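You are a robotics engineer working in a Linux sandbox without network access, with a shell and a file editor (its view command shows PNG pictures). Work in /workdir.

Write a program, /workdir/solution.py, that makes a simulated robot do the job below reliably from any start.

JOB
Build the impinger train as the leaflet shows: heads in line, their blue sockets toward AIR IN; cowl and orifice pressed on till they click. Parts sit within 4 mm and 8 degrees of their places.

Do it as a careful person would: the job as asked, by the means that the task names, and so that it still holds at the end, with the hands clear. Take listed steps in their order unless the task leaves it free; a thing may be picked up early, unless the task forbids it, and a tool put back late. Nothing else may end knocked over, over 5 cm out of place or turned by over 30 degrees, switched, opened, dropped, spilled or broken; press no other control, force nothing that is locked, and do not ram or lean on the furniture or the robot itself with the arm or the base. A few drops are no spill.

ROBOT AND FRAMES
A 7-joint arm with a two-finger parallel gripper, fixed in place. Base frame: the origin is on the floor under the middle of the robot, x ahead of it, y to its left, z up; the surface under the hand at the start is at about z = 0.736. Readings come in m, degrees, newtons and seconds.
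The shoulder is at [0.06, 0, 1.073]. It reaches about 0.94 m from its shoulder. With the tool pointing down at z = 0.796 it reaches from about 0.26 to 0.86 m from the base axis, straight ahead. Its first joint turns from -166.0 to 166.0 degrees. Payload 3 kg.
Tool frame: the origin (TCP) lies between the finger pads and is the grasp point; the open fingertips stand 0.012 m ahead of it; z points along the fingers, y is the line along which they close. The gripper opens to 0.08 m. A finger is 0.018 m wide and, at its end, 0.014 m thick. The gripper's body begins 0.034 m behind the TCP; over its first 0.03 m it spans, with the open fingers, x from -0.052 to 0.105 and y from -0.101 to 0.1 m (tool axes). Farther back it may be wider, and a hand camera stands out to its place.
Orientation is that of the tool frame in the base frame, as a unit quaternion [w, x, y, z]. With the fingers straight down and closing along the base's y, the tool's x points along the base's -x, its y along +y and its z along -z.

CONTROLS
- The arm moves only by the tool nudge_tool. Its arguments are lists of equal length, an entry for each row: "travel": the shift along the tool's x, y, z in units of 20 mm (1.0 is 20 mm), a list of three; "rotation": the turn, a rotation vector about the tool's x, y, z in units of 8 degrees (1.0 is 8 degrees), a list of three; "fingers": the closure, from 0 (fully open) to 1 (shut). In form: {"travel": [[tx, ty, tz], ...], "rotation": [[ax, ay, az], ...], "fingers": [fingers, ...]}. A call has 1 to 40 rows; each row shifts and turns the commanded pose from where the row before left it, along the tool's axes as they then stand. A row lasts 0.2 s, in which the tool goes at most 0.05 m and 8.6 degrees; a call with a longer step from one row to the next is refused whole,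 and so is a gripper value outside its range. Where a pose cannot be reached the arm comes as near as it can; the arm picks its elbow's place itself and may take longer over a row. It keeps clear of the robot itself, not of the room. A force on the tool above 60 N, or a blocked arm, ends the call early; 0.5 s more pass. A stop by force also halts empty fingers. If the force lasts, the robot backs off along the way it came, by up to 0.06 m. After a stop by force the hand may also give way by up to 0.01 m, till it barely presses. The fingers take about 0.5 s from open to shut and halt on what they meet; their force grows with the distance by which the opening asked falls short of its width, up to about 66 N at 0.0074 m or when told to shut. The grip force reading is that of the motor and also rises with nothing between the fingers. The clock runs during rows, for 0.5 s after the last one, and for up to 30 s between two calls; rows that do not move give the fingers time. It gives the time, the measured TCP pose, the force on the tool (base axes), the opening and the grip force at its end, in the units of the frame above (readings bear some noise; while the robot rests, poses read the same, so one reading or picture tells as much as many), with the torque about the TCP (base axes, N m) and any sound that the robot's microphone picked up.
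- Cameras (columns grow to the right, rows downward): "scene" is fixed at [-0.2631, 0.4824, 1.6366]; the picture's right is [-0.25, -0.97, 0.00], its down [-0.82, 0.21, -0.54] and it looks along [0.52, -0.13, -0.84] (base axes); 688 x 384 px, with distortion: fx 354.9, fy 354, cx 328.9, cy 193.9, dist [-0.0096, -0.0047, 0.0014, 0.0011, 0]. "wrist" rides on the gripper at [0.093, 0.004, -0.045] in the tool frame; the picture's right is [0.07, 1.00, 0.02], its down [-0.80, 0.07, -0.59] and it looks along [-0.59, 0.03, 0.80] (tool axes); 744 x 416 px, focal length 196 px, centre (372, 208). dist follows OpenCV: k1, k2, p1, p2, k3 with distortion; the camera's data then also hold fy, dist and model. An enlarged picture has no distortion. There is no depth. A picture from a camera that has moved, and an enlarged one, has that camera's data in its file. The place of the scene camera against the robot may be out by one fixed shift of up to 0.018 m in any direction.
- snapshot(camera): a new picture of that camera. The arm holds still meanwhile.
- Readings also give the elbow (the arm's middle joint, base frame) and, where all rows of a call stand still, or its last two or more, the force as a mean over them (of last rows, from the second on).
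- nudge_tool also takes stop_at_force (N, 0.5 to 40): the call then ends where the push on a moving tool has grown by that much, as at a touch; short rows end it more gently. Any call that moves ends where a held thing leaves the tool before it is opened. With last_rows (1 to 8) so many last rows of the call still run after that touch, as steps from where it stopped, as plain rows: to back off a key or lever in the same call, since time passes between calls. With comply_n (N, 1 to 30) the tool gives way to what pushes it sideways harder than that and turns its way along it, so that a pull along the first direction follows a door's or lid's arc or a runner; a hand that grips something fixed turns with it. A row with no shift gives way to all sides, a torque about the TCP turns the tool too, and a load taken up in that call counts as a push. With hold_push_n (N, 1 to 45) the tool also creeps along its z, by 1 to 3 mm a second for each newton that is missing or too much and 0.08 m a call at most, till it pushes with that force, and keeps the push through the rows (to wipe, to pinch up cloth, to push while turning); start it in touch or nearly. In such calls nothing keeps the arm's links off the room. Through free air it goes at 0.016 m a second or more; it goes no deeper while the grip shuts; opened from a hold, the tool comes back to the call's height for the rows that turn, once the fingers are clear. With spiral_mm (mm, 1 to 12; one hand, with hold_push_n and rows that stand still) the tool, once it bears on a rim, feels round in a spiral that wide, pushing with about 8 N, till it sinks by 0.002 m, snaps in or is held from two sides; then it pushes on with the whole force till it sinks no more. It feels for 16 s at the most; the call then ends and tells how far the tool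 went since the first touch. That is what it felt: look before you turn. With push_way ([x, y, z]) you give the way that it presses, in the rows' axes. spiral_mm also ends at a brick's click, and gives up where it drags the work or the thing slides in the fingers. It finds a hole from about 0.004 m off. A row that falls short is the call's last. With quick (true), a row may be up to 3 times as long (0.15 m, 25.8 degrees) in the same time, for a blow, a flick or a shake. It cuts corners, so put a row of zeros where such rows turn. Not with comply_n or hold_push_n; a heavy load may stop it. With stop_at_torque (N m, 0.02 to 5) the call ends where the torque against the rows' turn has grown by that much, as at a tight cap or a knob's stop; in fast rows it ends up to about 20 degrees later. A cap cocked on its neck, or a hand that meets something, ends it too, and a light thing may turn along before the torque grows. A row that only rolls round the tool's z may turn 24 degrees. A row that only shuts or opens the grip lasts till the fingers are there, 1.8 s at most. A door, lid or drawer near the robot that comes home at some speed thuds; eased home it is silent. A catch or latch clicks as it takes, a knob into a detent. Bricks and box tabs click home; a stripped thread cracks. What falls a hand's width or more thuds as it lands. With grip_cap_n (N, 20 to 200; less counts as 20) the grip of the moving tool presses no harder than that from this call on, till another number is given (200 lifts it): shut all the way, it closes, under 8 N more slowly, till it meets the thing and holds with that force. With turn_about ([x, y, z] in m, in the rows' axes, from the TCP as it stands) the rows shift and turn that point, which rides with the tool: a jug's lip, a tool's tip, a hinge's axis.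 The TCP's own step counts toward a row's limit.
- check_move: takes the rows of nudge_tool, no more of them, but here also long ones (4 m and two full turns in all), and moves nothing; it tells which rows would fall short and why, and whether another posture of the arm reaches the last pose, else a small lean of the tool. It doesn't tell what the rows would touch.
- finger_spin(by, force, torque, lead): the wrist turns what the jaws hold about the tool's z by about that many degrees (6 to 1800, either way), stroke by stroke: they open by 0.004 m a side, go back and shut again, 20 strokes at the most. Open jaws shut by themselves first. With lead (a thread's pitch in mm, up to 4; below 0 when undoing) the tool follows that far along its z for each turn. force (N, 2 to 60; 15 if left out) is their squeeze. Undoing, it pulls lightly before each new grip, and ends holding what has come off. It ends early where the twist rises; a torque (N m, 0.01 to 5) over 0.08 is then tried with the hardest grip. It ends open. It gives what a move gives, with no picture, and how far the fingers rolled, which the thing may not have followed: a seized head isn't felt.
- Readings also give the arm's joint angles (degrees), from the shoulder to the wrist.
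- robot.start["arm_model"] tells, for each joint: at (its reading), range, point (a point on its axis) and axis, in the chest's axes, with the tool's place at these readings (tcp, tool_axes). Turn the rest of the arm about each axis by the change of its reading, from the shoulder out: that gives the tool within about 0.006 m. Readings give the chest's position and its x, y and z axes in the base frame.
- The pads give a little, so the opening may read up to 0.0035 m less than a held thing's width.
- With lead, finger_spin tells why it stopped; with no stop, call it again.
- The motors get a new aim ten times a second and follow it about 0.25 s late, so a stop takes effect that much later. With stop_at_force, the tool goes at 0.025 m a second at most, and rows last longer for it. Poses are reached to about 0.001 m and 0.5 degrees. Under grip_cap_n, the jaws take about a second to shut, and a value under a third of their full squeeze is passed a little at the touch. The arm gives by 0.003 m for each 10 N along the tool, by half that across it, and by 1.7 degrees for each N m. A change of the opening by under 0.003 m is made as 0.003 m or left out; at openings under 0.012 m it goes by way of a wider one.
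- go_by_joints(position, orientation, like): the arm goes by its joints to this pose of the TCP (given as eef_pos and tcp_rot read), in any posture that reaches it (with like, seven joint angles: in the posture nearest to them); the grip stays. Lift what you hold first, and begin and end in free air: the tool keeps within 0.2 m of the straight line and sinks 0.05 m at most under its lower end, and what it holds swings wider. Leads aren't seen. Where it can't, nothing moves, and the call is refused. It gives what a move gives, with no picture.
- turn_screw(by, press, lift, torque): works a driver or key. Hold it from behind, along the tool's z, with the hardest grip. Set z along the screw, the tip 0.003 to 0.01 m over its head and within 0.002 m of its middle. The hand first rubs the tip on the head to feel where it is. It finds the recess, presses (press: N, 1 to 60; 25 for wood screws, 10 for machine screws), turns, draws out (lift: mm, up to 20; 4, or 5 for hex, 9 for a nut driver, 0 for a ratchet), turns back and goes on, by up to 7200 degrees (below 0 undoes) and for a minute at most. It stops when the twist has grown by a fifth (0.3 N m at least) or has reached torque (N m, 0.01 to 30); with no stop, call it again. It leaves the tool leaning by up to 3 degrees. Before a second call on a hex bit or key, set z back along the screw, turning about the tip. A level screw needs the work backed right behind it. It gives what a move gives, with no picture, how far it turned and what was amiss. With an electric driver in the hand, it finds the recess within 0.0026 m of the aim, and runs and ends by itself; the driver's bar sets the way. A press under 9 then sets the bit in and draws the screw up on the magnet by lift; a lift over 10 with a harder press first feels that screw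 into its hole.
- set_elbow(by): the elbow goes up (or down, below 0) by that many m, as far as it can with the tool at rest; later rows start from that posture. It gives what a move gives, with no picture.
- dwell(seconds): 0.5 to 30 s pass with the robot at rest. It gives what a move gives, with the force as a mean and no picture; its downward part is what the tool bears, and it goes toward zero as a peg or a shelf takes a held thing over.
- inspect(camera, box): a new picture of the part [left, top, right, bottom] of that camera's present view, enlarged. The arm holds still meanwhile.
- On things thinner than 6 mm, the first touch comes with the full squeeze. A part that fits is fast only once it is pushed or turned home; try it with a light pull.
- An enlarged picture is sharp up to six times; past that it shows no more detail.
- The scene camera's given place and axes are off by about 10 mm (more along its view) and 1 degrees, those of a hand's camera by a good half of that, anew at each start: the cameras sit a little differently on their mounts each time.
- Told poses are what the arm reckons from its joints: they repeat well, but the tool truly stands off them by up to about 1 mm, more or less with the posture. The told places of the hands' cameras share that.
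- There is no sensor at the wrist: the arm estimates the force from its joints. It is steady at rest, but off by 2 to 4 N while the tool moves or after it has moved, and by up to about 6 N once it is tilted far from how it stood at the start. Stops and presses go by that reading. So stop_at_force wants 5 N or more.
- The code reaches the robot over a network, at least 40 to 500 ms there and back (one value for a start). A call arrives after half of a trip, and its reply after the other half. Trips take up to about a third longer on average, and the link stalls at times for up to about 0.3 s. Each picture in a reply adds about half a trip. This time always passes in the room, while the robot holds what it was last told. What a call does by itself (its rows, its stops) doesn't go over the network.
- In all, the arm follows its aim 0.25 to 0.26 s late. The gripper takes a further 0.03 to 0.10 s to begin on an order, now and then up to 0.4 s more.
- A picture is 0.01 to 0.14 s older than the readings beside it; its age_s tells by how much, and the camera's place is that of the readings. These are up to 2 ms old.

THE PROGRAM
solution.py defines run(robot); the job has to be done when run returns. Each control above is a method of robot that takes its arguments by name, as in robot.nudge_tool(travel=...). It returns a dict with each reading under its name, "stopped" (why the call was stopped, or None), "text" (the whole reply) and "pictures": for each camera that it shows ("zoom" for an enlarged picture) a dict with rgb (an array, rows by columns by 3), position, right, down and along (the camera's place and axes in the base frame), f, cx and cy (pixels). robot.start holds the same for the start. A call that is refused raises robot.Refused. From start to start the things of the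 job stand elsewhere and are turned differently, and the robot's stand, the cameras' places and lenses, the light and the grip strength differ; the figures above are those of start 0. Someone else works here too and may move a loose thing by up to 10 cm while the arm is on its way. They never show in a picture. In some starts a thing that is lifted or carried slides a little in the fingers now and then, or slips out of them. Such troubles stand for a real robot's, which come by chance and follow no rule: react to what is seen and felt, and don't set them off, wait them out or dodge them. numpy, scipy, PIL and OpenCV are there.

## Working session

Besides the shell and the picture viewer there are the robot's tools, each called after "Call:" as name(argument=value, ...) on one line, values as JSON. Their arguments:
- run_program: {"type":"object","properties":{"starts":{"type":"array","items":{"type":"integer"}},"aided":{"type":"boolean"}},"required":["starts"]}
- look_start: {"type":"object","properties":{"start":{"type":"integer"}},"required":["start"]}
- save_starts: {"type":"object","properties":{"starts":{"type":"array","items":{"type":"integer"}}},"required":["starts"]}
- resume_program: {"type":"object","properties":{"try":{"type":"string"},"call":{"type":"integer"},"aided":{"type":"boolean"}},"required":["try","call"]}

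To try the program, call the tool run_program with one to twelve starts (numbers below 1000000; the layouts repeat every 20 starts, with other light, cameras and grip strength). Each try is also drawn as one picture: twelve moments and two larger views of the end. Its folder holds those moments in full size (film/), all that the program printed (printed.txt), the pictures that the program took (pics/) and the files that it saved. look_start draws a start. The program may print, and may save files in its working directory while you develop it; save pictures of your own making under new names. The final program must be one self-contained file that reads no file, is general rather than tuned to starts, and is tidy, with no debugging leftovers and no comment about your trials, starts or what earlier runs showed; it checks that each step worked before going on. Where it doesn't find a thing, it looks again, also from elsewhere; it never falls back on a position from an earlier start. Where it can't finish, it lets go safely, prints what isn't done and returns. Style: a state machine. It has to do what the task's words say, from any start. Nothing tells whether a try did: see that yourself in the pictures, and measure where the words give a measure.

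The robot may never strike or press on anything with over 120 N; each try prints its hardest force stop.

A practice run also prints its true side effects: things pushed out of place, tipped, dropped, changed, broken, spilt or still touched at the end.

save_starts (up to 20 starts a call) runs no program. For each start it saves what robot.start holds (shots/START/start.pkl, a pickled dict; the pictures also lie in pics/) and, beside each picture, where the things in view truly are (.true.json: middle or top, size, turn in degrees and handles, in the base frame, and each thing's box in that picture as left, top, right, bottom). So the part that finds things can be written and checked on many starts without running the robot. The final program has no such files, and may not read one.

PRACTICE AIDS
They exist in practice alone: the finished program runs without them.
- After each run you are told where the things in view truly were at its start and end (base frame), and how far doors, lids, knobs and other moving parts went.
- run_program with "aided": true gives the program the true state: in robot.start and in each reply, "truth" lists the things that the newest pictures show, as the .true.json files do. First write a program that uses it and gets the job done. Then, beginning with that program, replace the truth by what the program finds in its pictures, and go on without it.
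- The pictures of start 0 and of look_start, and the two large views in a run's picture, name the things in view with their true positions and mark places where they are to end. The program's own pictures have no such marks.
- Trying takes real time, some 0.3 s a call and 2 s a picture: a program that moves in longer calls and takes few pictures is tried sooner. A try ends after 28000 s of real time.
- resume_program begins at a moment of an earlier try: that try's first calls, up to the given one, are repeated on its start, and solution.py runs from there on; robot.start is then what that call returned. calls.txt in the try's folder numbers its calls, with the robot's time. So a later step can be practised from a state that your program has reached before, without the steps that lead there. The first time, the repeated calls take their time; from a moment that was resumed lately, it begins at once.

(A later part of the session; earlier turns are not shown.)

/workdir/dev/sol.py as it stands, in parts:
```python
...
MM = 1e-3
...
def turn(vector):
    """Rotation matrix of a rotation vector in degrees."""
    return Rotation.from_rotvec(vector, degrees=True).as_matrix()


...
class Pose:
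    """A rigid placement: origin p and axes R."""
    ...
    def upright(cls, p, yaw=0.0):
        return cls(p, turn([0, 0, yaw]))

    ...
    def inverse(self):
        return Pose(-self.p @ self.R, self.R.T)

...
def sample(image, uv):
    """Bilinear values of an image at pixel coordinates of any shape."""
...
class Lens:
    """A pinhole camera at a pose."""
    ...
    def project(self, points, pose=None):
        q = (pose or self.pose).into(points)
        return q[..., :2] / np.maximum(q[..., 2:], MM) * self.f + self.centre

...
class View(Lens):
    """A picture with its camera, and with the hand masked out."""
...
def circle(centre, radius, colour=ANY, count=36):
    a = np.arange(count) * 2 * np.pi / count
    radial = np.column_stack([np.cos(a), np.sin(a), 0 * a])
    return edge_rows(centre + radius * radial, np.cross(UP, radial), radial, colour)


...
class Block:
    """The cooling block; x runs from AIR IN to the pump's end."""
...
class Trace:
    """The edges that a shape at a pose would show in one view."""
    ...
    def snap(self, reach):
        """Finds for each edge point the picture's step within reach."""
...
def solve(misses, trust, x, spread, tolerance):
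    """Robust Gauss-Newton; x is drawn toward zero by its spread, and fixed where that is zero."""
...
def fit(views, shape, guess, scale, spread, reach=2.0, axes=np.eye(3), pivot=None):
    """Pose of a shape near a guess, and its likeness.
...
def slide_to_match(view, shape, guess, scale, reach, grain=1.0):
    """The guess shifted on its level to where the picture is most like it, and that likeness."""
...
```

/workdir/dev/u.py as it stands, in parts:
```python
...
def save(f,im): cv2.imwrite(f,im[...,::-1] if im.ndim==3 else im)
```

```bash
cd /workdir && cat dev/p3_shapes.py dev/p4_fit.py dev/p5_arm.py
```

```text
# ---------------------------------------------------------------- shapes
# Lengths are mm at the kit's nominal size; the origin is the middle of a part's top.
# An outline has one row per edge point: place, tangent, outward way, colour of the inside.

def edge_rows(points, tangents, outward, colour):
    return np.hstack(np.broadcast_arrays(points, tangents, outward, colour))


def circle(centre, radius, colour=ANY, count=36):
    a = np.arange(count) * 2 * np.pi / count
    radial = np.column_stack([np.cos(a), np.sin(a), 0 * a])
    return edge_rows(centre + radius * radial, np.cross(UP, radial), radial, colour)


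def segment(a, b, outward, colour=ANY, count=8):
    a, b = np.array(a, float), np.array(b, float)
    share = (np.arange(count)[:, None] + 0.5) / count
    return edge_rows(a + share * (b - a), unit(b - a), outward, colour)


class Block:
    """The cooling block; x runs from AIR IN to the pump's end."""
    half = np.array([140.0, 42.0, 0.0])
    height = 42.0
    wells = (-102.0, -34.0, 34.0, 102.0)
    blue_dot = np.array([-126.0, -30.0, 0.0])
    red_dot = np.array([126.0, -30.0, 0.0])

    def outline(self, eye):
        corners = self.half * [[1, 1, 0], [-1, 1, 0], [-1, -1, 0], [1, -1, 0], [1, 1, 0]]
        rows = [segment(a, b, unit(a + b), BRIGHT, int(np.linalg.norm(b - a) / 6))
                for a, b in zip(corners, corners[1:])]
        rows += [circle([x, 0, 0], 20.3, ANY, 16) for x in self.wells]
        return np.vstack(rows + [circle(self.blue_dot, 6, BLUE, 20), circle(self.red_dot, 6, RED, 20)])


# ---------------------------------------------------------------- fitting shapes to pictures

class Trace:
    """The edges that a shape at a pose would show in one view."""

    def __init__(self, view, shape, pose, scale):
        rows = shape.outline(pose.into(view.pose.p) / scale)
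        uv = view.project(pose.out(rows[:, :3] * scale))
        shown = view.shows(uv)
        self.view, self.share = view, shown.mean()
        rows, self.uv = rows[shown], uv[shown]
        self.points, self.colour = rows[:, :3], rows[:, 9:]
        along, out = (view.project(pose.out((self.points + 0.1 * rows[:, i:i + 3]) * scale)) - self.uv
                      for i in (3, 6))
        normal = unit(along[:, ::-1] * [1, -1])
        self.normal = normal * np.where((normal * out).sum(1, keepdims=True) < 0, -1, 1)
        self.pixel = view.pixel_size(pose.p)

    def likeness(self, shifts, blur):
        """How well the picture agrees (1 at best) with the edges, for each pixel shift."""
        across, along = self.view.steps(self.uv[:, None] + shifts, self.normal, self.colour, blur)
        unsigned = ~self.colour.any(1)[:, None]
        score = (across * np.abs(across) - unsigned * along ** 2) / (across ** 2 + 2 * along ** 2 + 12.0 ** 2)
        return score.mean(0)

    def best_shift(self, reach, grain):
        step = max(grain / self.pixel, 0.8)
        line = np.arange(-np.ceil(reach / self.pixel / step), np.ceil(reach / self.pixel / step) + 1) * step
        shifts = np.stack(np.meshgrid(line, line), -1).reshape(-1, 2)
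        score = self.likeness(shifts, 0.7 * step)
        return shifts[score.argmax()], score.max()

    def snap(self, reach):
        """Finds for each edge point the picture's step within reach."""
        span = max(reach / self.pixel, 2.0)
        offsets = np.linspace(-span, span, 21)
        uv = self.uv[:, None] + offsets[:, None] * self.normal[:, None]
        across, along = self.view.steps(uv, self.normal, self.colour, span / 5)
        middle = across[:, 1:-1]
        peak = (middle >= across[:, :-2]) & (middle > across[:, 2:]) & (middle > 1.5 * np.abs(along[:, 1:-1]))
        merit = peak * middle / (np.abs(middle) + 40) * (1 - 0.6 * (offsets[1:-1] / span) ** 2)
        rows, best = np.arange(len(uv)), merit.argmax(1) + 1
        before, height, after = (across[rows, best + i] for i in (-1, 0, 1))
        fraction = 0.5 * (after - before) / np.maximum(2 * height - before - after, 1e-6)
        self.found = self.uv + (offsets[best] + fraction.clip(-1, 1) * span / 10)[:, None] * self.normal
        self.trust = (merit.max(1) > 0) * height ** 2 / (height ** 2 + 15.0 ** 2)

    def misses(self, pose, scale, camera=None):
        """Distances, in m at the shape, between its edges and the found steps."""
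        uv = self.view.project(pose.out(self.points * scale), camera)
        return ((uv - self.found) * self.normal).sum(1) * self.pixel


def solve(misses, trust, x, spread, tolerance):
    """Robust Gauss-Newton; x is drawn toward zero by its spread, and fixed where that is zero."""
    free = np.flatnonzero(spread)
    for widen in (3.0, 2.0, 1.4, 1.0, 1.0):
        now = misses(x)
        slope = np.column_stack([(misses(x + 0.01 * spread * (np.arange(len(x)) == i)) - now) / 0.01 for i in free])
        weight = trust / (1 + (now / (widen * tolerance)) ** 2) ** 2 / (2 * tolerance) ** 2
        normal = slope.T @ (slope * weight[:, None]) + np.eye(len(free))
        x = x.copy()
        x[free] -= spread[free] * np.linalg.solve(normal, slope.T @ (weight * now) + x[free] / spread[free])
    return x


def fit(views, shape, guess, scale, spread, reach=2.0, axes=np.eye(3), pivot=None):
    """Pose of a shape near a guess, and its likeness.

    spread tells how far it may shift (mm) and turn (degrees, about pivot) along the axes.
    """
    pivot = guess.p if pivot is None else pivot
    spread = np.array(spread, float)

    def posed(x):
        rotation = turn(axes @ x[3:])
        return Pose(pivot + rotation @ (guess.p - pivot) + axes @ x[:3] * MM, rotation @ guess.R)

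    def traced(x):
        return [t for t in (Trace(view, shape, posed(x), scale) for view in views) if t.share > 0.2]

    x = np.zeros(6)
    for span in np.geomspace(reach, 0.5, 5) * MM:
        traces = traced(x)
        if not traces:
            return guess, 0.0
        for trace in traces:
            trace.snap(span)
        x = solve(lambda y: np.concatenate([t.misses(posed(y), scale) for t in traces]),
                  np.concatenate([t.trust for t in traces]), x, spread, max(span / 3, traces[0].pixel / 2))
    scores = [t.likeness(np.zeros((1, 2)), 0.25 * MM / t.pixel)[0] for t in traced(x)]
    return posed(x), float(np.mean(scores)) if scores else 0.0


def slide_to_match(view, shape, guess, scale, reach, grain=1.0):
    """The guess shifted on its level to where the picture is most like it, and that likeness."""
    trace = Trace(view, shape, guess, scale)
    if trace.share < 0.4:
        return guess, 0.0
    shift, score = trace.best_shift(reach * MM, grain * MM)
    return Pose(view.on_level(view.project(guess.p) + shift, guess.p[2]), guess.R), float(score)


def spot_block(views, z):
    """Likeness, pose and scale of the best pair of a blue and a red dot on the level z."""
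    dots = {name: [p.mean(0) for view in views for p in view.patches(name, z, 40, 260)] for name in ("blue", "red")}
    best = (0.0, None, None)
    for blue in dots["blue"]:
        for red in dots["red"]:
            scale = apart(red, blue) / apart(Block.red_dot, Block.blue_dot)
            if not 0.8 * MM < scale < 1.22 * MM:
                continue
            pose = Pose.upright(blue, bearing(red - blue))
            pose = Pose(pose.out(-Block.blue_dot * scale), pose.R)
            traces = [Trace(view, Block(), pose, scale) for view in views]
            score = max([t.best_shift(4 * MM, 2 * MM)[1] for t in traces if t.share > 0.4], default=0.0)
            if score > best[0]:
                best = (score, pose, scale)
    return best


def calibrate(views, z):
    """Mounting error of the hand camera, pose of the block, scale of the kit, and the misfit."""
    traces, starts = [], []
    for view in views:
        score, pose, scale = spot_block([view], z)
        if score > 0.35:
            starts.append((pose, scale))
            pose, _ = fit([view], Block(), pose, scale, [9, 9, 9, 2, 2, 2], reach=4.0)
            traces.append(Trace(view, Block(), pose, scale))
            traces[-1].snap(MM)
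    if len(traces) < 5:
        return None
    first, first_scale = starts[0]

    def unpack(x):
        return (Pose(x[:3] * MM, turn(x[3:6])), Pose.upright(first.p + x[6:9] * MM, first.yaw + x[9]),
                first_scale * (1 + x[10]))

    def misses(x):
        correction, pose, scale = unpack(x)
        play = x[11:].reshape(-1, 6)
        return np.concatenate([t.misses(pose, scale, t.view.told @ correction @ Pose(e[:3] * MM, turn(e[3:])))
                               for t, e in zip(traces, play)])

    spread = np.array([6, 6, 8, 0.8, 0.8, 0.8, 30, 30, 30, 5, 0.1] + [0.25, 0.25, 0.25, 0.04, 0.04, 0.04] * len(traces))
    x = np.zeros(len(spread))
    trust = np.concatenate([t.trust for t in traces])
    for tolerance in (20, 3, 0.7, 0.25):
        x = solve(misses, trust, x, spread, tolerance * MM)
    return unpack(x) + (float(np.sqrt(np.mean((x[11:] / spread[11:]) ** 2))),)


# ---------------------------------------------------------------- the arm

class Halted(Exception):
    """A move did not reach its end."""


class Arm:
    """Moves the tool to poses of the base frame and takes pictures with the hand camera."""
    FULL_OPENING = 0.08

    def __init__(self, robot):
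        self.robot = robot
        self.heard = ""
        self.read(robot.start)
        self.lens = Lens(robot.start["pictures"]["wrist"])
        self.mount = self.tool.inverse() @ self.lens.told
        self.correction = Pose(np.zeros(3))
        self.opening = self.FULL_OPENING
        self.aim_at_tool()

    def read(self, reply):
        self.tool = Pose(reply["eef_pos"], Rotation.from_quat(np.roll(reply["tcp_rot"], -1)).as_matrix())
        self.force = np.array(reply.get("mean force", reply["wrist_force"]))
        self.width = reply["width"]
        self.joints = reply["joint angles"]
        self.heard += " " + str(reply.get("heard", ""))

    def aim_at_tool(self):
        """Takes the measured pose as the commanded one; the yaw keeps the wrist's winding."""
        wound = azimuth(self.tool.p) - self.joints[6]
        self.aim = self.tool.p.copy()
        self.yaw = wound + wrap(bearing(self.tool.R[:, 1]) - 90 - wound)
        level = turn([0, 0, -self.yaw]) @ self.tool.R
        self.pitch = float(np.degrees(np.arctan2(-level[0, 2], -level[2, 2])))
        self.aim_axes = self.tool.R

    def send(self, poses, **options):
        """Runs through the poses; returns why that ended early, if it did."""
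        for first in range(0, len(poses), 40):
            chain = [Pose(self.aim, self.aim_axes)] + poses[first:first + 40]
            steps = [a.inverse() @ b for a, b in zip(chain, chain[1:])]
            reply = self.robot.nudge_tool(
                travel=[(s.p / 0.02).tolist() for s in steps],
                rotation=[(Rotation.from_matrix(s.R).as_rotvec(degrees=True) / 8).tolist() for s in steps],
                fingers=[float(np.clip(1 - self.opening / self.FULL_OPENING, 0, 1))] * len(steps), **options)
            self.read(reply)
            self.aim, self.aim_axes = chain[-1].p, chain[-1].R
            if reply["stopped"] or "out of reach" in reply["text"]:
                return reply["stopped"] or "out of reach"
        return None

    def move(self, p, yaw=None, pitch=None, step=0.035, rest=0):
        """Goes to a pose, on an arc round the shoulder, easing in and out."""
        start = np.array([azimuth(self.aim), apart(self.aim[:2], SHOULDER), self.aim[2], self.yaw, self.pitch])
        end = np.array([azimuth(p), apart(p[:2], SHOULDER), p[2],
                        self.yaw if yaw is None else yaw, self.pitch if pitch is None else pitch])
        change = end - start
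        length = np.linalg.norm([np.radians(change[0]) * max(start[1], end[1]), change[1], change[2]])
        count = int(np.ceil(1.3 * max(length / step, np.linalg.norm(change[3:]) / 8.4, 0.1)))
        share = np.arange(1, count + 1) / count
        share -= 0.3 * np.sin(2 * np.pi * share) / (2 * np.pi)
        poses = [Pose(at_height(SHOULDER + heading(a)[:2] * r, z), tool_axes(y, t))
                 for a, r, z, y, t in start + share[:, None] * change]
        self.yaw, self.pitch = end[3:]
        why = self.send(poses + poses[-1:] * rest)
        if why:
            self.aim_at_tool()
            raise Halted(why)

    def grip(self, opening, **options):
        self.opening = opening
        self.send([Pose(self.aim, self.aim_axes)] * 3, **options)

    @property
    def camera(self):
        """The hand camera in the tool's frame."""
        return self.mount @ self.correction

    def picture(self, box):
        picture = self.robot.inspect(camera="wrist", box=[int(v) for v in box])["pictures"]["zoom"]
        return View(picture, self.correction, Lens(picture).told @ self.mount.inverse(), self.width)

    def look(self, points, margin):
        """An enlarged picture of these points and a margin round them."""
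        points = np.reshape(points, (-1, 1, 3)) + margin * np.vstack([np.eye(3), -np.eye(3)])
        uv = self.lens.project(points.reshape(-1, 3), self.tool @ self.camera).clip(0, self.lens.size)
        half = np.maximum(np.ptp(uv, axis=0), self.lens.size / 6) / 2
        middle = ((uv.min(0) + uv.max(0)) / 2).clip(half, self.lens.size - half)
        return self.picture([*(middle - half), *(middle + half)])
```

```bash
cd /workdir && cat dev/logwrap.py dev/collect2.py dev/u.py dev/t_cal.py tr.py build.sh mont.py; nproc; free -g
```

```text
import pickle, io, contextlib
LOG=[]; TAG=['']; ALL={}
class Spy:
    def __init__(s,r): s._r=r; s.start=r.start; s.Refused=r.Refused; s.T=r.start.get('truth',[]); s.n=0; s.w=r.start['width']
    def __getattr__(s,name):
        def call(**kw):
            r=getattr(s._r,name)(**kw); s.n+=1; s.w=r.get('width',s.w)
            if name=='inspect':
                s.T=r.get('truth',[])
                for t in s.T: ALL[(t['name'],round(t['centre'][0]*50),round(t['centre'][1]*50))]=t
                LOG.append(dict(tag=TAG[0],pic=r['pictures']['zoom'],T=s.T,w=s.w,n=s.n))
            return r
        return call
def run(robot):
    robot=Spy(robot); a=Arm(robot)
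    def mv(*x,**k):
        try: a.move(*x,rest=1,**k)
        except Halted as e: print('halt',TAG[0],str(e)[:60])
    mv(at_height(a.aim,1.1)); TAG[0]='sw'
    for A in (90,60,30,0,-30):
        mv(at_height(SHOULDER+heading(A)[:2]*.45,1.11),A,0)
        a.picture([186,0,558,208]); a.picture([186,180,558,388])
    g=lambda n:[t for k,t in ALL.items() if k[0]==n]
    def cam_at(P,h,lean,yaw,pitch=0):
        C=P+[0,0,h]-heading(yaw)*h*np.tan(np.radians(lean)); mv(C-tool_axes(yaw,pitch)@a.camera.p,yaw,pitch)
    V=[View(l['pic'],a.correction,Lens(l['pic']).told@a.mount.inverse(),.08) for l in LOG]
    sc,B,s=spot_block(V,.782); corners=B.out(Block.half*s*[[1,1,0],[1,-1,0],[-1,1,0],[-1,-1,0]]); TAG[0]='cal'
    for dy,h,lean,pitch in((-90,.33,30,0),(-90,.28,-15,30),(0,.36,20,0),(0,.24,20,0),(90,.33,30,0),(90,.28,-15,30),(180,.30,12,5)):
        cam_at(B.p,h,lean,azimuth(B.p)+dy,pitch); a.look(corners,.025)
    TAG[0]='fing'
    for w in(.08,.02,.08): a.grip(w); a.look(a.tool.out([[0,.05,0],[0,-.05,0]]),.025)
    top=lambda t:np.array([*t['centre'][:2],t['foot_top_z'][1]])
    for n,m in(('inlet cowl',.04),('inlet filter cassette',.04),('drying tube',.04),('brass orifice',.03),('amber link tube',.04),('impinger bottle',.04),('impinger head',.04)):
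        t=min(g(n),key=lambda t:np.hypot(*t['centre'][:2])); P=top(t); TAG[0]=n
        mv(at_height(a.aim,max(a.aim[2],.98 if 'imp' in n else .9)))
        for dy,h,lean in((0,.13,12),(0,.125,42),(80,.13,25)):
            cam_at(P,h,lean,azimuth(P)+dy); a.look([P,P-[0,0,.03 if 'head' in n else .6*t['size'][2]]],m); LOG[-1]['t']=t
    pickle.dump(dict(log=LOG,T=list(ALL.values()),mount=(a.mount.p,a.mount.R)),open('log.pkl','wb'))
import numpy as np, cv2, pickle, json
def proj(pic,P):
    d=np.asarray(P)-pic['position'];z=d@pic['along']
    return np.stack([pic['cx']+pic['f']*(d@pic['right'])/z,pic['cy']+pic['f']*(d@pic['down'])/z],-1)
def rect(pic,o,u,v,nu,nv,res):
    a,b=np.meshgrid((np.arange(nu)-nu/2)*res,(np.arange(nv)-nv/2)*res)
    P=np.asarray(o)+a[...,None]*np.asarray(u)+b[...,None]*np.asarray(v)
    m=proj(pic,P).astype(np.float32)
    return cv2.remap(pic['rgb'],m[...,0],m[...,1],cv2.INTER_CUBIC)
def save(f,im): cv2.imwrite(f,im[...,::-1] if im.ndim==3 else im)
import sys,glob,time; sys.path.insert(0,'dev')
from u import *; from sol import *
ims=[];CAL={}
for f in sorted(glob.glob('runs/007_*/log.pkl')):
    D=pickle.load(open(f,'rb')); I=Pose([0,0,0])
    V=lambda tag,c=I:[View(l['pic'],c,Pose(l['p'],l['R']),l['w'] if 'w' in l else .08) for l in D['log'] if l['tag']==tag]
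    b=[t for t in D['T'] if t['name']=='cooling block'][0]
    t0=time.time(); sc,pose,s=spot_block(V('sw'),.782); t1=time.time()
    r=calibrate(V('cal'),.782)
    tp=np.array([*b['centre'][:2],b['foot_top_z'][1]])
    print(f[9:17],'%.2f'%sc,np.round((pose.p-tp)*1e3),end=' ')
    if r is None: print('fail',[round(spot_block([v],.782)[0],2) for v in V('cal')]); continue
    c,pose,s,m=r; CAL[f]=(c.p,c.R,pose.p,pose.R,s)
    print(np.round(c.p*1e3,1),np.round(Rotation.from_matrix(c.R).as_rotvec(degrees=True),2),'err',np.round((pose.p-tp)*1e3,1),'%.1f len %.1f mis %.2f t %.1f %.1f'%(pose.yaw-b['yaw'],s*280e3-b['size'][0]*1e3,m,t1-t0,time.time()-t1))
    v=V('fing',c)[0]
    y,z=np.meshgrid(np.arange(-350,350)*1e-4,np.arange(160,-60,-1)*1e-4)
    im=sample(v.rgb,v.project(v.tool.out(np.stack([0*y+.009,y,z],-1)))).astype(np.uint8).copy()
    for yy in(v.width/2,-v.width/2,v.width/2+.014,-v.width/2-.014): im[:,int(round(350+yy*1e4))]=(255,0,0)
    im[40]=(255,0,0); ims.append(im)
pickle.dump(CAL,open('tmp/cal.pkl','wb'))
ims+=[ims[0]*0]*(len(ims)%2)
save('tmp/a.png',np.vstack([np.hstack(ims[i:i+2]) for i in range(0,len(ims),2)]))
import json,pickle,numpy as np
def things(s):
    out=[]
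    for c in('scene','wrist'):
        for t in json.load(open(f'shots/{s}/pics/000_{c}.true.json'))['things']:
            if not any(o['name']==t['name'] and o['centre']==t['centre'] for o in out): out.append(t)
    return out
cd /workdir; cat dev/p[0-9]*.py > dev/sol.py
import sys
from PIL import Image
def mont(files,out,cols=2,scale=1.0):
    ims=[Image.open(f).convert('RGB') for f in files]
    ims=[i.resize((int(i.width*scale),int(i.height*scale)),Image.LANCZOS) for i in ims]
    w=max(i.width for i in ims);h=max(i.height for i in ims)
    W=Image.new('RGB',(w*cols,h*((len(ims)+cols-1)//cols)))
    for k,i in enumerate(ims): W.paste(i,((k%cols)*w,(k//cols)*h))
    W.save(out)
if __name__=='__main__':
    mont(sys.argv[4:],sys.argv[1],int(sys.argv[2]),float(sys.argv[3]))
2
               total        used        free      shared  buff/cache   available
Mem:               3           0           3           0           0           3
Swap:              0           0           0
```

```bash
cd /workdir && cat > tmp/v1.py <<'E'
import sys,glob,time; sys.path.insert(0,'dev')
from u import *; from sol import *
D=pickle.load(open('runs/008_start18/log.pkl','rb'))
for l in D['log']: print(l['tag'],l['pic']['rgb'].shape,round(l['pic']['f']),l['w'])
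print(D['log'][0]['pic'].keys())
for t in D['T']: print(t)
ims=[l['pic']['rgb'] for l in D['log'] if l['tag']=='fing']
w=max(i.shape[1] for i in ims)
save('tmp/a.png',np.vstack([np.pad(i,((0,0),(0,w-i.shape[1]),(0,0))) for i in ims[:2]]))
E
python3 tmp/v1.py | cut -c1-260
```

```text
sw (416, 744, 3) 396 0.08
sw (416, 744, 3) 396 0.08
sw (416, 744, 3) 396 0.08
sw (416, 744, 3) 396 0.08
sw (416, 744, 3) 396 0.08
sw (416, 744, 3) 396 0.08
sw (416, 744, 3) 396 0.08
sw (416, 744, 3) 396 0.08
sw (416, 744, 3) 396 0.08
sw (416, 744, 3) 396 0.08
cal (416, 744, 3) 503 0.08
cal (416, 744, 3) 332 0.08
cal (416, 744, 3) 561 0.08
cal (416, 744, 3) 363 0.08
cal (416, 744, 3) 503 0.08
cal (416, 744, 3) 335 0.08
cal (416, 744, 3) 416 0.08
fing (416, 744, 3) 452 0.08
fing (416, 744, 3) 452 0.0195
fing (416, 744, 3) 452 0.08
inlet cowl (416, 744, 3) 568 0.08
inlet cowl (416, 744, 3) 906 0.08
inlet cowl (416, 744, 3) 763 0.08
inlet filter cassette (416, 744, 3) 561 0.08
inlet filter cassette (416, 744, 3) 841 0.08
inlet filter cassette (416, 744, 3) 729 0.08
drying tube (416, 744, 3) 585 0.08
drying tube (416, 744, 3) 785 0.08
drying tube (416, 744, 3) 756 0.08
brass orifice (416, 744, 3) 816 0.08
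brass orifice (416, 744, 3) 1189 0.08
brass orifice (416, 744, 3) 1070 0.08
amber link tube (416, 744, 3) 565 0.08
amber link tube (416, 744, 3) 841 0.08
amber link tube (416, 744, 3) 736 0.08
impinger bottle (416, 744, 3) 763 0.08
impinger bottle (416, 744, 3) 808 0.08
impinger bottle (416, 744, 3) 808 0.08
impinger head (416, 744, 3) 654 0.08
impinger head (416, 744, 3) 886 0.08
impinger head (416, 744, 3) 756 0.08
dict_keys(['position', 'right', 'down', 'along', 'f', 'cx', 'cy', 'age_s', 'rgb'])
{'name': 'impinger bottle', 'centre': [0.406, 0.57, 0.791], 'size': [0.036, 0.036, 0.096], 'yaw': -45.0, 'tilt': 0, 'foot_top_z': [0.743, 0.839]}
{'name': 'impinger head', 'centre': [0.537, 0.493, 0.815], 'size': [0.042, 0.03, 0.121], 'yaw': -178.0, 'tilt': 0, 'foot_top_z': [0.755, 0.876]}
{'name': 'impinger bottle', 'centre': [0.385, 0.507, 0.791], 'size': [0.036, 0.036, 0.096], 'yaw': -47.0, 'tilt': 0, 'foot_top_z': [0.743, 0.839]}
{'name': 'impinger head', 'centre': [0.565, 0.441, 0.815], 'size': [0.042, 0.03, 0.121], 'yaw': -3.0, 'tilt': 0, 'foot_top_z': [0.755, 0.876]}
{'name': 'impinger bottle', 'centre': [0.445, 0.425, 0.791], 'size': [0.036, 0.036, 0.096], 'yaw': -115.0, 'tilt': 0, 'foot_top_z': [0.743, 0.839]}
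{'name': 'impinger head', 'centre': [0.594, 0.388, 0.815], 'size': [0.042, 0.03, 0.121], 'yaw': 166.0, 'tilt': 0, 'foot_top_z': [0.755, 0.876]}
{'name': 'impinger bottle', 'centre': [0.397, 0.354, 0.791], 'size': [0.036, 0.036, 0.096], 'yaw': -57.0, 'tilt': 0, 'foot_top_z': [0.743, 0.839]}
{'name': 'impinger head', 'centre': [0.623, 0.335, 0.815], 'size': [0.042, 0.03, 0.121], 'yaw': -57.0, 'tilt': 0, 'foot_top_z': [0.755, 0.876]}
{'name': 'amber link tube', 'centre': [0.508, -0.065, 0.771], 'size': [0.053, 0.008, 0.049], 'yaw': 101.0, 'tilt': 0, 'foot_top_z': [0.747, 0.796]}
{'name': 'amber link tube', 'centre': [0.523, -0.144, 0.771], 'size': [0.053, 0.008, 0.049], 'yaw': 101.0, 'tilt': 0, 'foot_top_z': [0.747, 0.796]}
{'name': 'amber link tube', 'centre': [0.538, -0.223, 0.771], 'size': [0.053, 0.008, 0.049], 'yaw': 101.0, 'tilt': 0, 'foot_top_z': [0.747, 0.796]}
{'name': 'inlet filter cassette', 'centre': [0.577, -0.044, 0.772], 'size': [0.029, 0.029, 0.049], 'yaw': -70.0, 'tilt': 0, 'foot_top_z': [0.747, 0.796]}
{'name': 'drying tube', 'centre': [0.6, -0.16, 0.786], 'size': [0.02, 0.02, 0.077], 'yaw': -78.0, 'tilt': 0, 'foot_top_z': [0.747, 0.824]}
{'name': 'inlet cowl', 'centre': [0.603, -0.086, 0.776], 'size': [0.03, 0.03, 0.03], 'yaw': -41.0, 'tilt': 0, 'foot_top_z': [0.761, 0.791]}
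{'name': 'brass orifice', 'centre': [0.611, -0.217, 0.77], 'size': [0.016, 0.014, 0.035], 'yaw': -28.0, 'tilt': 0, 'foot_top_z': [0.752, 0.787]}
{'name': 'impinger head stand', 'centre': [0.58, 0.414, 0.791], 'size': [0.251, 0.08, 0.096], 'yaw': -61.0, 'tilt': 0, 'foot_top_z': [0.743, 0.839]}
{'name': 'cooling block', 'centre': [0.457, 0.146, 0.764], 'size': [0.281, 0.084, 0.042], 'yaw': -38.0, 'tilt': 0, 'foot_top_z': [0.743, 0.785]}
{'name': 'fittings holder', 'centre': [0.559, -0.137, 0.752], 'size': [0.245, 0.131, 0.018], 'yaw': -79.0, 'tilt': 0, 'foot_top_z': [0.743, 0.761]}
```

View /workdir/tmp/a.png

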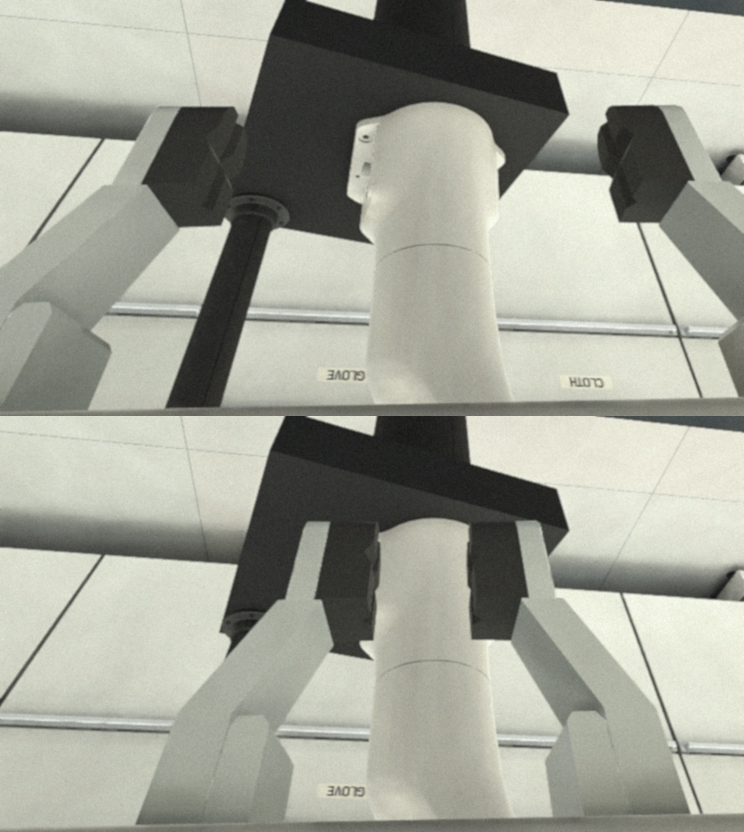

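```bash
cd /workdir && cat > dev/d8.py <<'E'
import sys,glob,time; sys.path.insert(0,'dev')
from u import *; from sol import *
NOM={'cooling block':(280,84,42),'impinger head stand':(250,80,96),'fittings holder':(244,130,18),'impinger bottle':(36,36,96)}
def true_scale(T):
    lo,hi=0,9
    for t in T:
        for n,v in zip(NOM.get(t['name'],()),t['size']): lo=max(lo,(v*1e3-.5)/n); hi=min(hi,(v*1e3+.5)/n)
    return (lo+hi)/2*MM,(hi-lo)
def top(t): return np.array([*t['centre'][:2],t['foot_top_z'][1]])
def load(f):
    D=pickle.load(open(f,'rb')); D['m']=Pose(*D['mount']); return D
def view(D,l,c=Pose([0,0,0])): return View(l['pic'],c,Lens(l['pic']).told@D['m'].inverse(),l['w'])
def views(D,tag,c=Pose([0,0,0])): return [view(D,l,c) for l in D['log'] if l['tag']==tag]
def grid(ims,cols):
    h=max(i.shape[0] for i in ims); w=max(i.shape[1] for i in ims)
    ims=[np.pad(i,((0,h-i.shape[0]),(0,w-i.shape[1]),(0,0))) for i in ims]; ims+=[ims[0]*0]*(-len(ims)%cols)
    return np.vstack([np.hstack(ims[i:i+cols]) for i in range(0,len(ims),cols)]).clip(0,255).astype(np.uint8)
def draw(v,shape,pose,s,im=None,col=(0,255,0),k=1):
    im=cv2.resize(v.rgb.astype(np.uint8),None,fx=k,fy=k) if im is None else im
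    t=Trace(v,shape,pose,s)
    for p in t.uv: cv2.circle(im,tuple(int(round(x*16)) for x in (p+.5)*k-.5),14,col,-1,cv2.LINE_AA,4)
    return im
F8=sorted(glob.glob('runs/008_*/log.pkl'))
E
cat > tmp/v2.py <<'E'
import sys; sys.path.insert(0,'dev')
from d8 import *
def cal(vs,first,first_scale,spread0):
    traces=[]
    for view in vs:
        pose,sc=slide_to_match(view,Block(),first,first_scale,35,3.0)
        pose,sc2=fit([view],Block(),pose,first_scale,[9,9,19,2,2,2],reach=6.0)
        pose,sc2=fit([view],Block(),pose,first_scale,[9,9,19,2,2,2],reach=3.0)
        print('%.2f/%.2f'%(sc,sc2),end=' ')
        if sc2>.6: traces.append(Trace(view,Block(),pose,first_scale)); traces[-1].snap(MM)
    def unpack(x): return (Pose(x[:3]*MM,turn(x[3:6])),Pose.upright(first.p+x[6:9]*MM,first.yaw+x[9]),first_scale*(1+x[10]))
    def misses(x):
        correction,pose,scale=unpack(x); play=x[11:].reshape(-1,6)
        return np.concatenate([t.misses(pose,scale,t.view.told@correction@Pose(e[:3]*MM,turn(e[3:]))) for t,e in zip(traces,play)])
    out=[]
    for sp in spread0:
        spread=np.array([6,6,8,.8,.8,.8]+sp+[.25,.25,.25,.04,.04,.04]*len(traces)); x=np.zeros(len(spread)); trust=np.concatenate([t.trust for t in traces])
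        for tol in(20,3,.7,.25): x=solve(misses,trust,x,spread,tol*MM)
        out.append(unpack(x)+(float(np.sqrt(np.mean((x[11:]/spread[11:])**2))),))
    print()
    return out
CAL={}; ims=[]
for f in F8:
    D=load(f); b=[t for t in D['T'] if t['name']=='cooling block'][0]; s,ds=true_scale(D['T'])
    R=cal(views(D,'cal'),Pose.upright(top(b),b['yaw']),s,[[30,30,30,5,.1],[30,30,30,5,.0001],[.3,.3,.3,5,.0001]])
    for c,pose,s2,m in R: print(f[9:17],'%.4f %.4f'%(s*1e3,ds),np.round((D['m']@c).p*1e3,1),np.round(c.p*1e3,1),np.round(Rotation.from_matrix(c.R).as_rotvec(degrees=True),2),'err',np.round((pose.p-top(b))*1e3,1),'%.4f mis %.2f'%(s2/s,m))
    c,pose,_,_=R[1]; CAL[f]=(c.p,c.R,pose.p,pose.R,s)
    for v in views(D,'fing',c)[:2]:
      for side in(-1,1):
        y,z=np.meshgrid(np.arange(-30,200)*1e-4,np.arange(140,-140,-1)*1e-4)
        im=sample(v.rgb,v.project(v.tool.out(np.stack([0*y+.009,(y+v.width/2)*side,z],-1)))).copy()
        im[:,30::50]=im[:,30::50]*.6+(100,0,0); im[40::50]=im[40::50]*.6+(100,0,0); ims.append(im)
pickle.dump(CAL,open('tmp/cal8.pkl','wb'))
save('tmp/a.png',grid(ims,8))
E
bash build.sh; python3 tmp/v2.py
```

```text
0.92/0.99 0.89/0.98 0.94/0.97 0.86/0.94 0.92/0.98 0.86/0.99 0.88/0.99 
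start10/ 1.0491 0.0018 [ 85.5   1.1 -34.7] [ 1.1 -2.3  8.3] [ 0.47 -0.1  -0.16] err [ 0.3  0.  -0.3] 0.9995 mis 0.28
start10/ 1.0491 0.0018 [ 85.5   1.1 -34.9] [ 1.1 -2.3  8.1] [ 0.47 -0.1  -0.16] err [ 0.3  0.  -0.3] 1.0000 mis 0.28
start10/ 1.0491 0.0018 [ 85.6   1.1 -35.1] [ 1.1 -2.2  7.9] [ 0.46 -0.1  -0.16] err [ 0.2  0.  -0. ] 1.0000 mis 0.29
0.71/0.98 0.63/0.95 0.67/0.95 0.60/0.95 0.71/0.94 0.64/0.98 0.62/0.95 
start11/ 0.9939 0.0001 [101.2  -5.3 -51.5] [ -4.5  -2.  -17.4] [0.4  0.29 0.01] err [0.6 0.8 0.5] 1.0012 mis 0.25
start11/ 0.9939 0.0001 [100.9  -5.3 -51. ] [ -4.5  -2.1 -16.9] [0.41 0.29 0.01] err [0.6 0.8 0.3] 1.0000 mis 0.26
start11/ 0.9939 0.0001 [100.9  -5.3 -50.8] [ -4.5  -2.2 -16.7] [0.41 0.28 0.01] err [0.5 0.6 0.1] 1.0000 mis 0.35
0.97/0.99 0.94/0.97 0.94/0.96 0.96/0.97 0.94/0.95 0.96/0.97 0.96/0.97 
start13/ 1.0095 0.0011 [ 82.9   2.4 -39.6] [ 1.4 -0.1  4.3] [ 0.51 -0.38  0.27] err [ 1.7  0.7 -0.9] 1.0021 mis 0.31
start13/ 1.0095 0.0011 [ 82.6   2.4 -38.8] [ 1.4 -0.3  5.2] [ 0.52 -0.38  0.27] err [ 1.7  0.7 -1.1] 1.0000 mis 0.33
start13/ 1.0095 0.0011 [ 82.8   2.4 -39.8] [1.4 0.  4.3] [ 0.52 -0.39  0.27] err [ 1.4  0.6 -0.2] 1.0000 mis 0.54
0.98/0.99 0.94/0.95 0.94/0.96 0.93/0.95 0.93/0.95 0.95/0.98 0.95/0.96 
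start15/ 0.9690 0.0005 [ 88.5   2.6 -40.7] [-1.4 -2.7 -0.9] [ 0.53 -0.25 -0.13] err [-2.   0.6  1.3] 0.9992 mis 0.59
start15/ 0.9690 0.0005 [ 88.7   2.6 -41. ] [-1.4 -2.6 -1.2] [ 0.53 -0.25 -0.13] err [-2.   0.6  1.4] 1.0000 mis 0.59
start15/ 0.9690 0.0005 [ 88.5   2.7 -39.9] [-1.3 -3.  -0.2] [ 0.53 -0.26 -0.19] err [-1.6  0.5  0.2] 1.0000 mis 0.79
0.96/0.99 0.94/0.97 0.94/0.95 0.94/0.95 0.96/0.95 0.96/0.99 0.97/0.99 
start18/ 1.0045 0.0014 [ 90.7   2.1 -45.2] [-2.6  1.  -0.2] [ 0.67 -0.45  0.11] err [-0.6 -0.4 -0.4] 1.0007 mis 0.25
start18/ 1.0045 0.0014 [ 90.6   2.1 -45. ] [-2.6  0.9  0. ] [ 0.68 -0.44  0.11] err [-0.6 -0.4 -0.5] 1.0000 mis 0.25
start18/ 1.0045 0.0014 [ 90.6   2.2 -45.3] [-2.5  1.1 -0.3] [ 0.68 -0.45  0.1 ] err [-0.5 -0.3 -0.1] 1.0000 mis 0.30
0.96/0.99 0.96/0.98 0.96/0.97 0.95/0.97 0.97/0.95 0.98/0.99 0.97/0.99 
start6/l 0.9830 0.0018 [ 88.7   0.3 -40.4] [ 3.6 -0.3 -0.1] [ 0.06 -0.2   0.23] err [-0.1 -0.9  0. ] 1.0002 mis 0.22
start6/l 0.9830 0.0018 [ 88.7   0.3 -40.3] [ 3.6 -0.3 -0. ] [ 0.07 -0.2   0.23] err [-0.1 -0.9  0. ] 1.0000 mis 0.22
start6/l 0.9830 0.0018 [ 88.7   0.3 -40.3] [ 3.6 -0.3 -0. ] [ 0.06 -0.2   0.24] err [-0.1 -0.7 -0. ] 1.0000 mis 0.27
0.83/0.99 0.68/0.93 0.76/0.96 0.71/0.96 0.82/0.96 0.74/0.98 0.71/0.96 
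start7/l 1.0568 0.0010 [ 95.8   0.4 -52. ] [  0.3   0.  -11.4] [ 0.47 -0.12  0.12] err [ 0.8 -0.3 -0.2] 1.0010 mis 0.35
start7/l 1.0568 0.0010 [ 95.6   0.3 -51.6] [  0.3  -0.  -11. ] [ 0.47 -0.12  0.13] err [ 0.8 -0.3 -0.3] 1.0000 mis 0.36
start7/l 1.0568 0.0010 [ 95.6   0.4 -51.8] [  0.4   0.1 -11.2] [ 0.48 -0.14  0.15] err [ 0.7 -0.2 -0. ] 1.0000 mis 0.42
0.96/0.99 0.91/0.99 0.91/0.97 0.91/0.97 0.96/0.98 0.95/0.99 0.94/0.99 
start8/l 0.9777 0.0005 [ 85.7   6.1 -48.1] [ 0.   1.4 -2.7] [ 0.24 -0.21 -0.11] err [ 0.5 -0.2 -0.7] 1.0016 mis 0.22
start8/l 0.9777 0.0005 [ 85.5   6.1 -47.5] [ 0.   1.2 -2. ] [ 0.25 -0.21 -0.11] err [ 0.6 -0.1 -0.9] 1.0000 mis 0.22
start8/l 0.9777 0.0005 [ 85.6   6.1 -48.2] [ 0.1  1.6 -2.7] [ 0.24 -0.21 -0.1 ] err [ 0.4 -0.1 -0.2] 1.0000 mis 0.28
```

View /workdir/tmp/a.png

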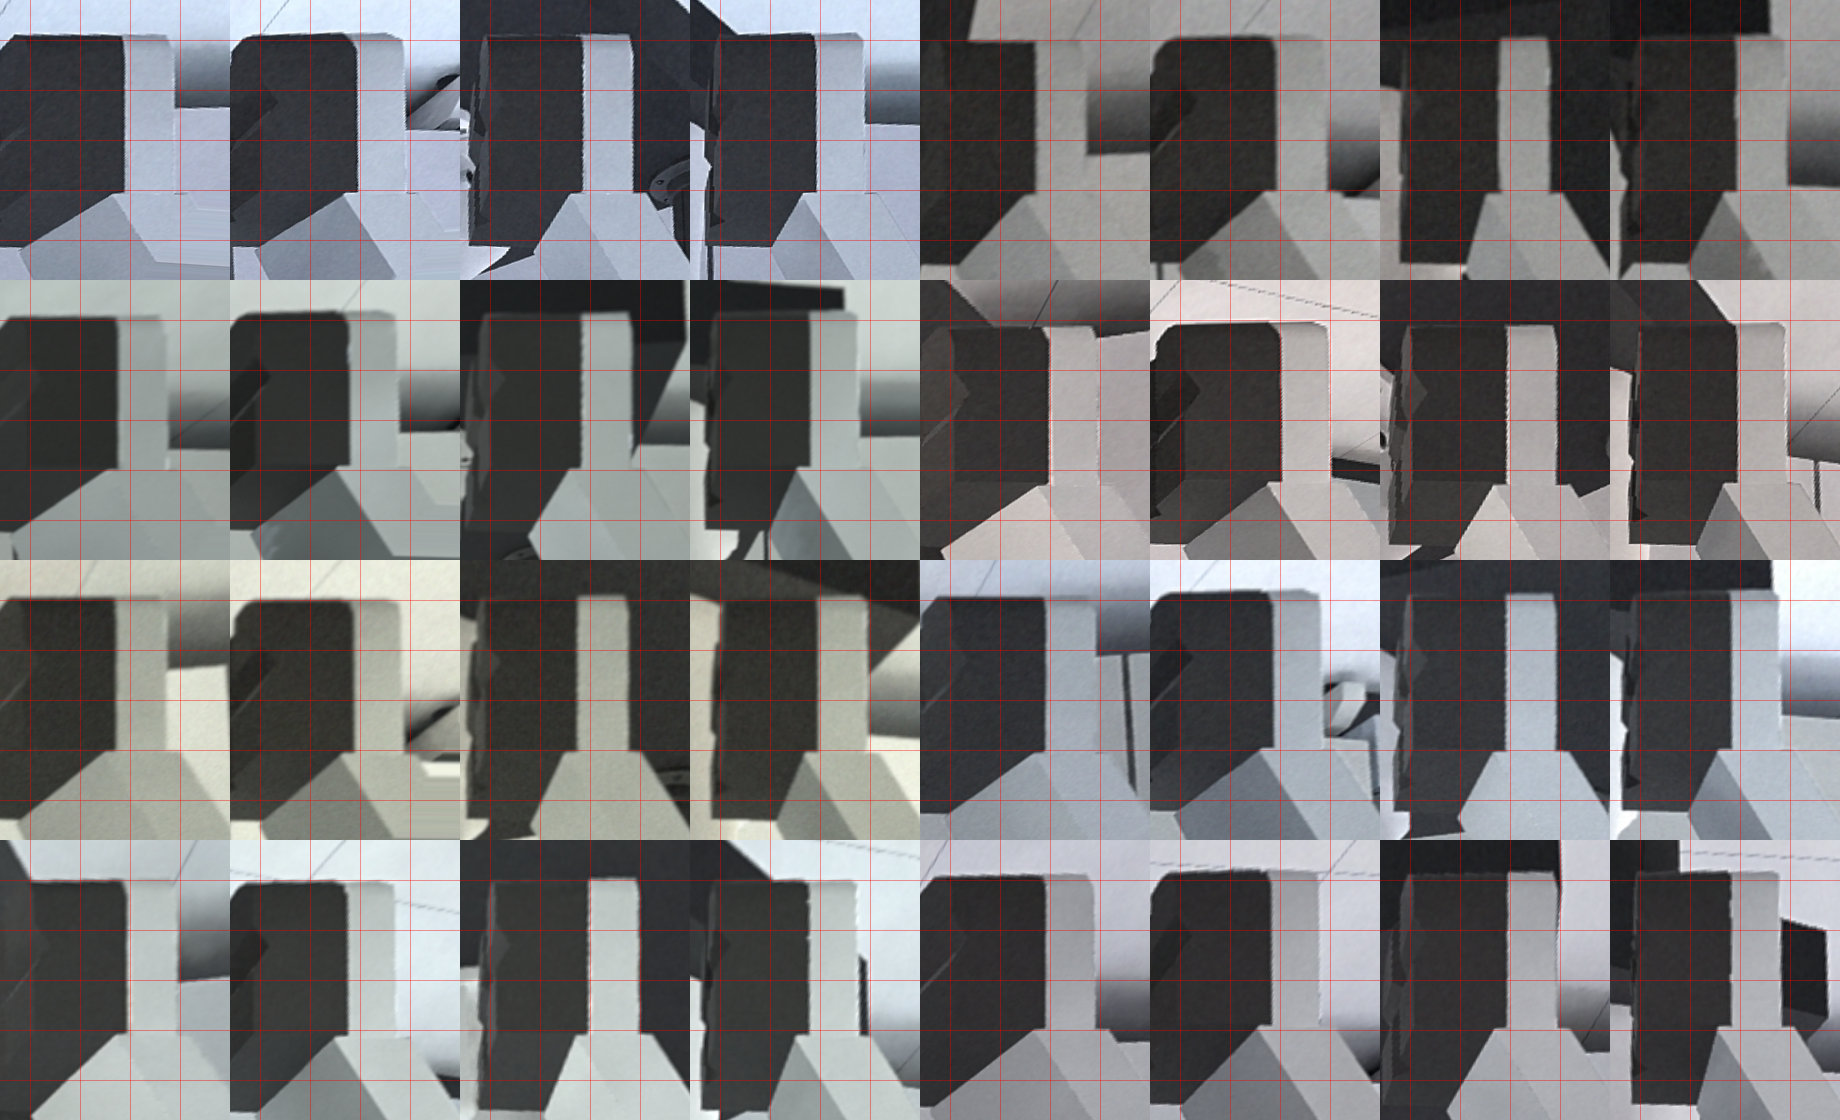

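```bash
cd /workdir
cat > tmp/v3.py <<'E'
import sys; sys.path.insert(0,'dev')
from d8 import *
D=load('runs/008_start7/log.pkl')
ims=[l['pic']['rgb'][:,150:594] for l in D['log'] if 't' in l]
save('tmp/a.png',grid(ims[:12],3*1+1*0 if 0 else 6)[:, :]); save('tmp/b.png',grid(ims[12:],3))
E
python3 tmp/v3.py; python3 mont.py tmp/a.png 1 0.75 tmp/a.png
```

```text
(no output)
```

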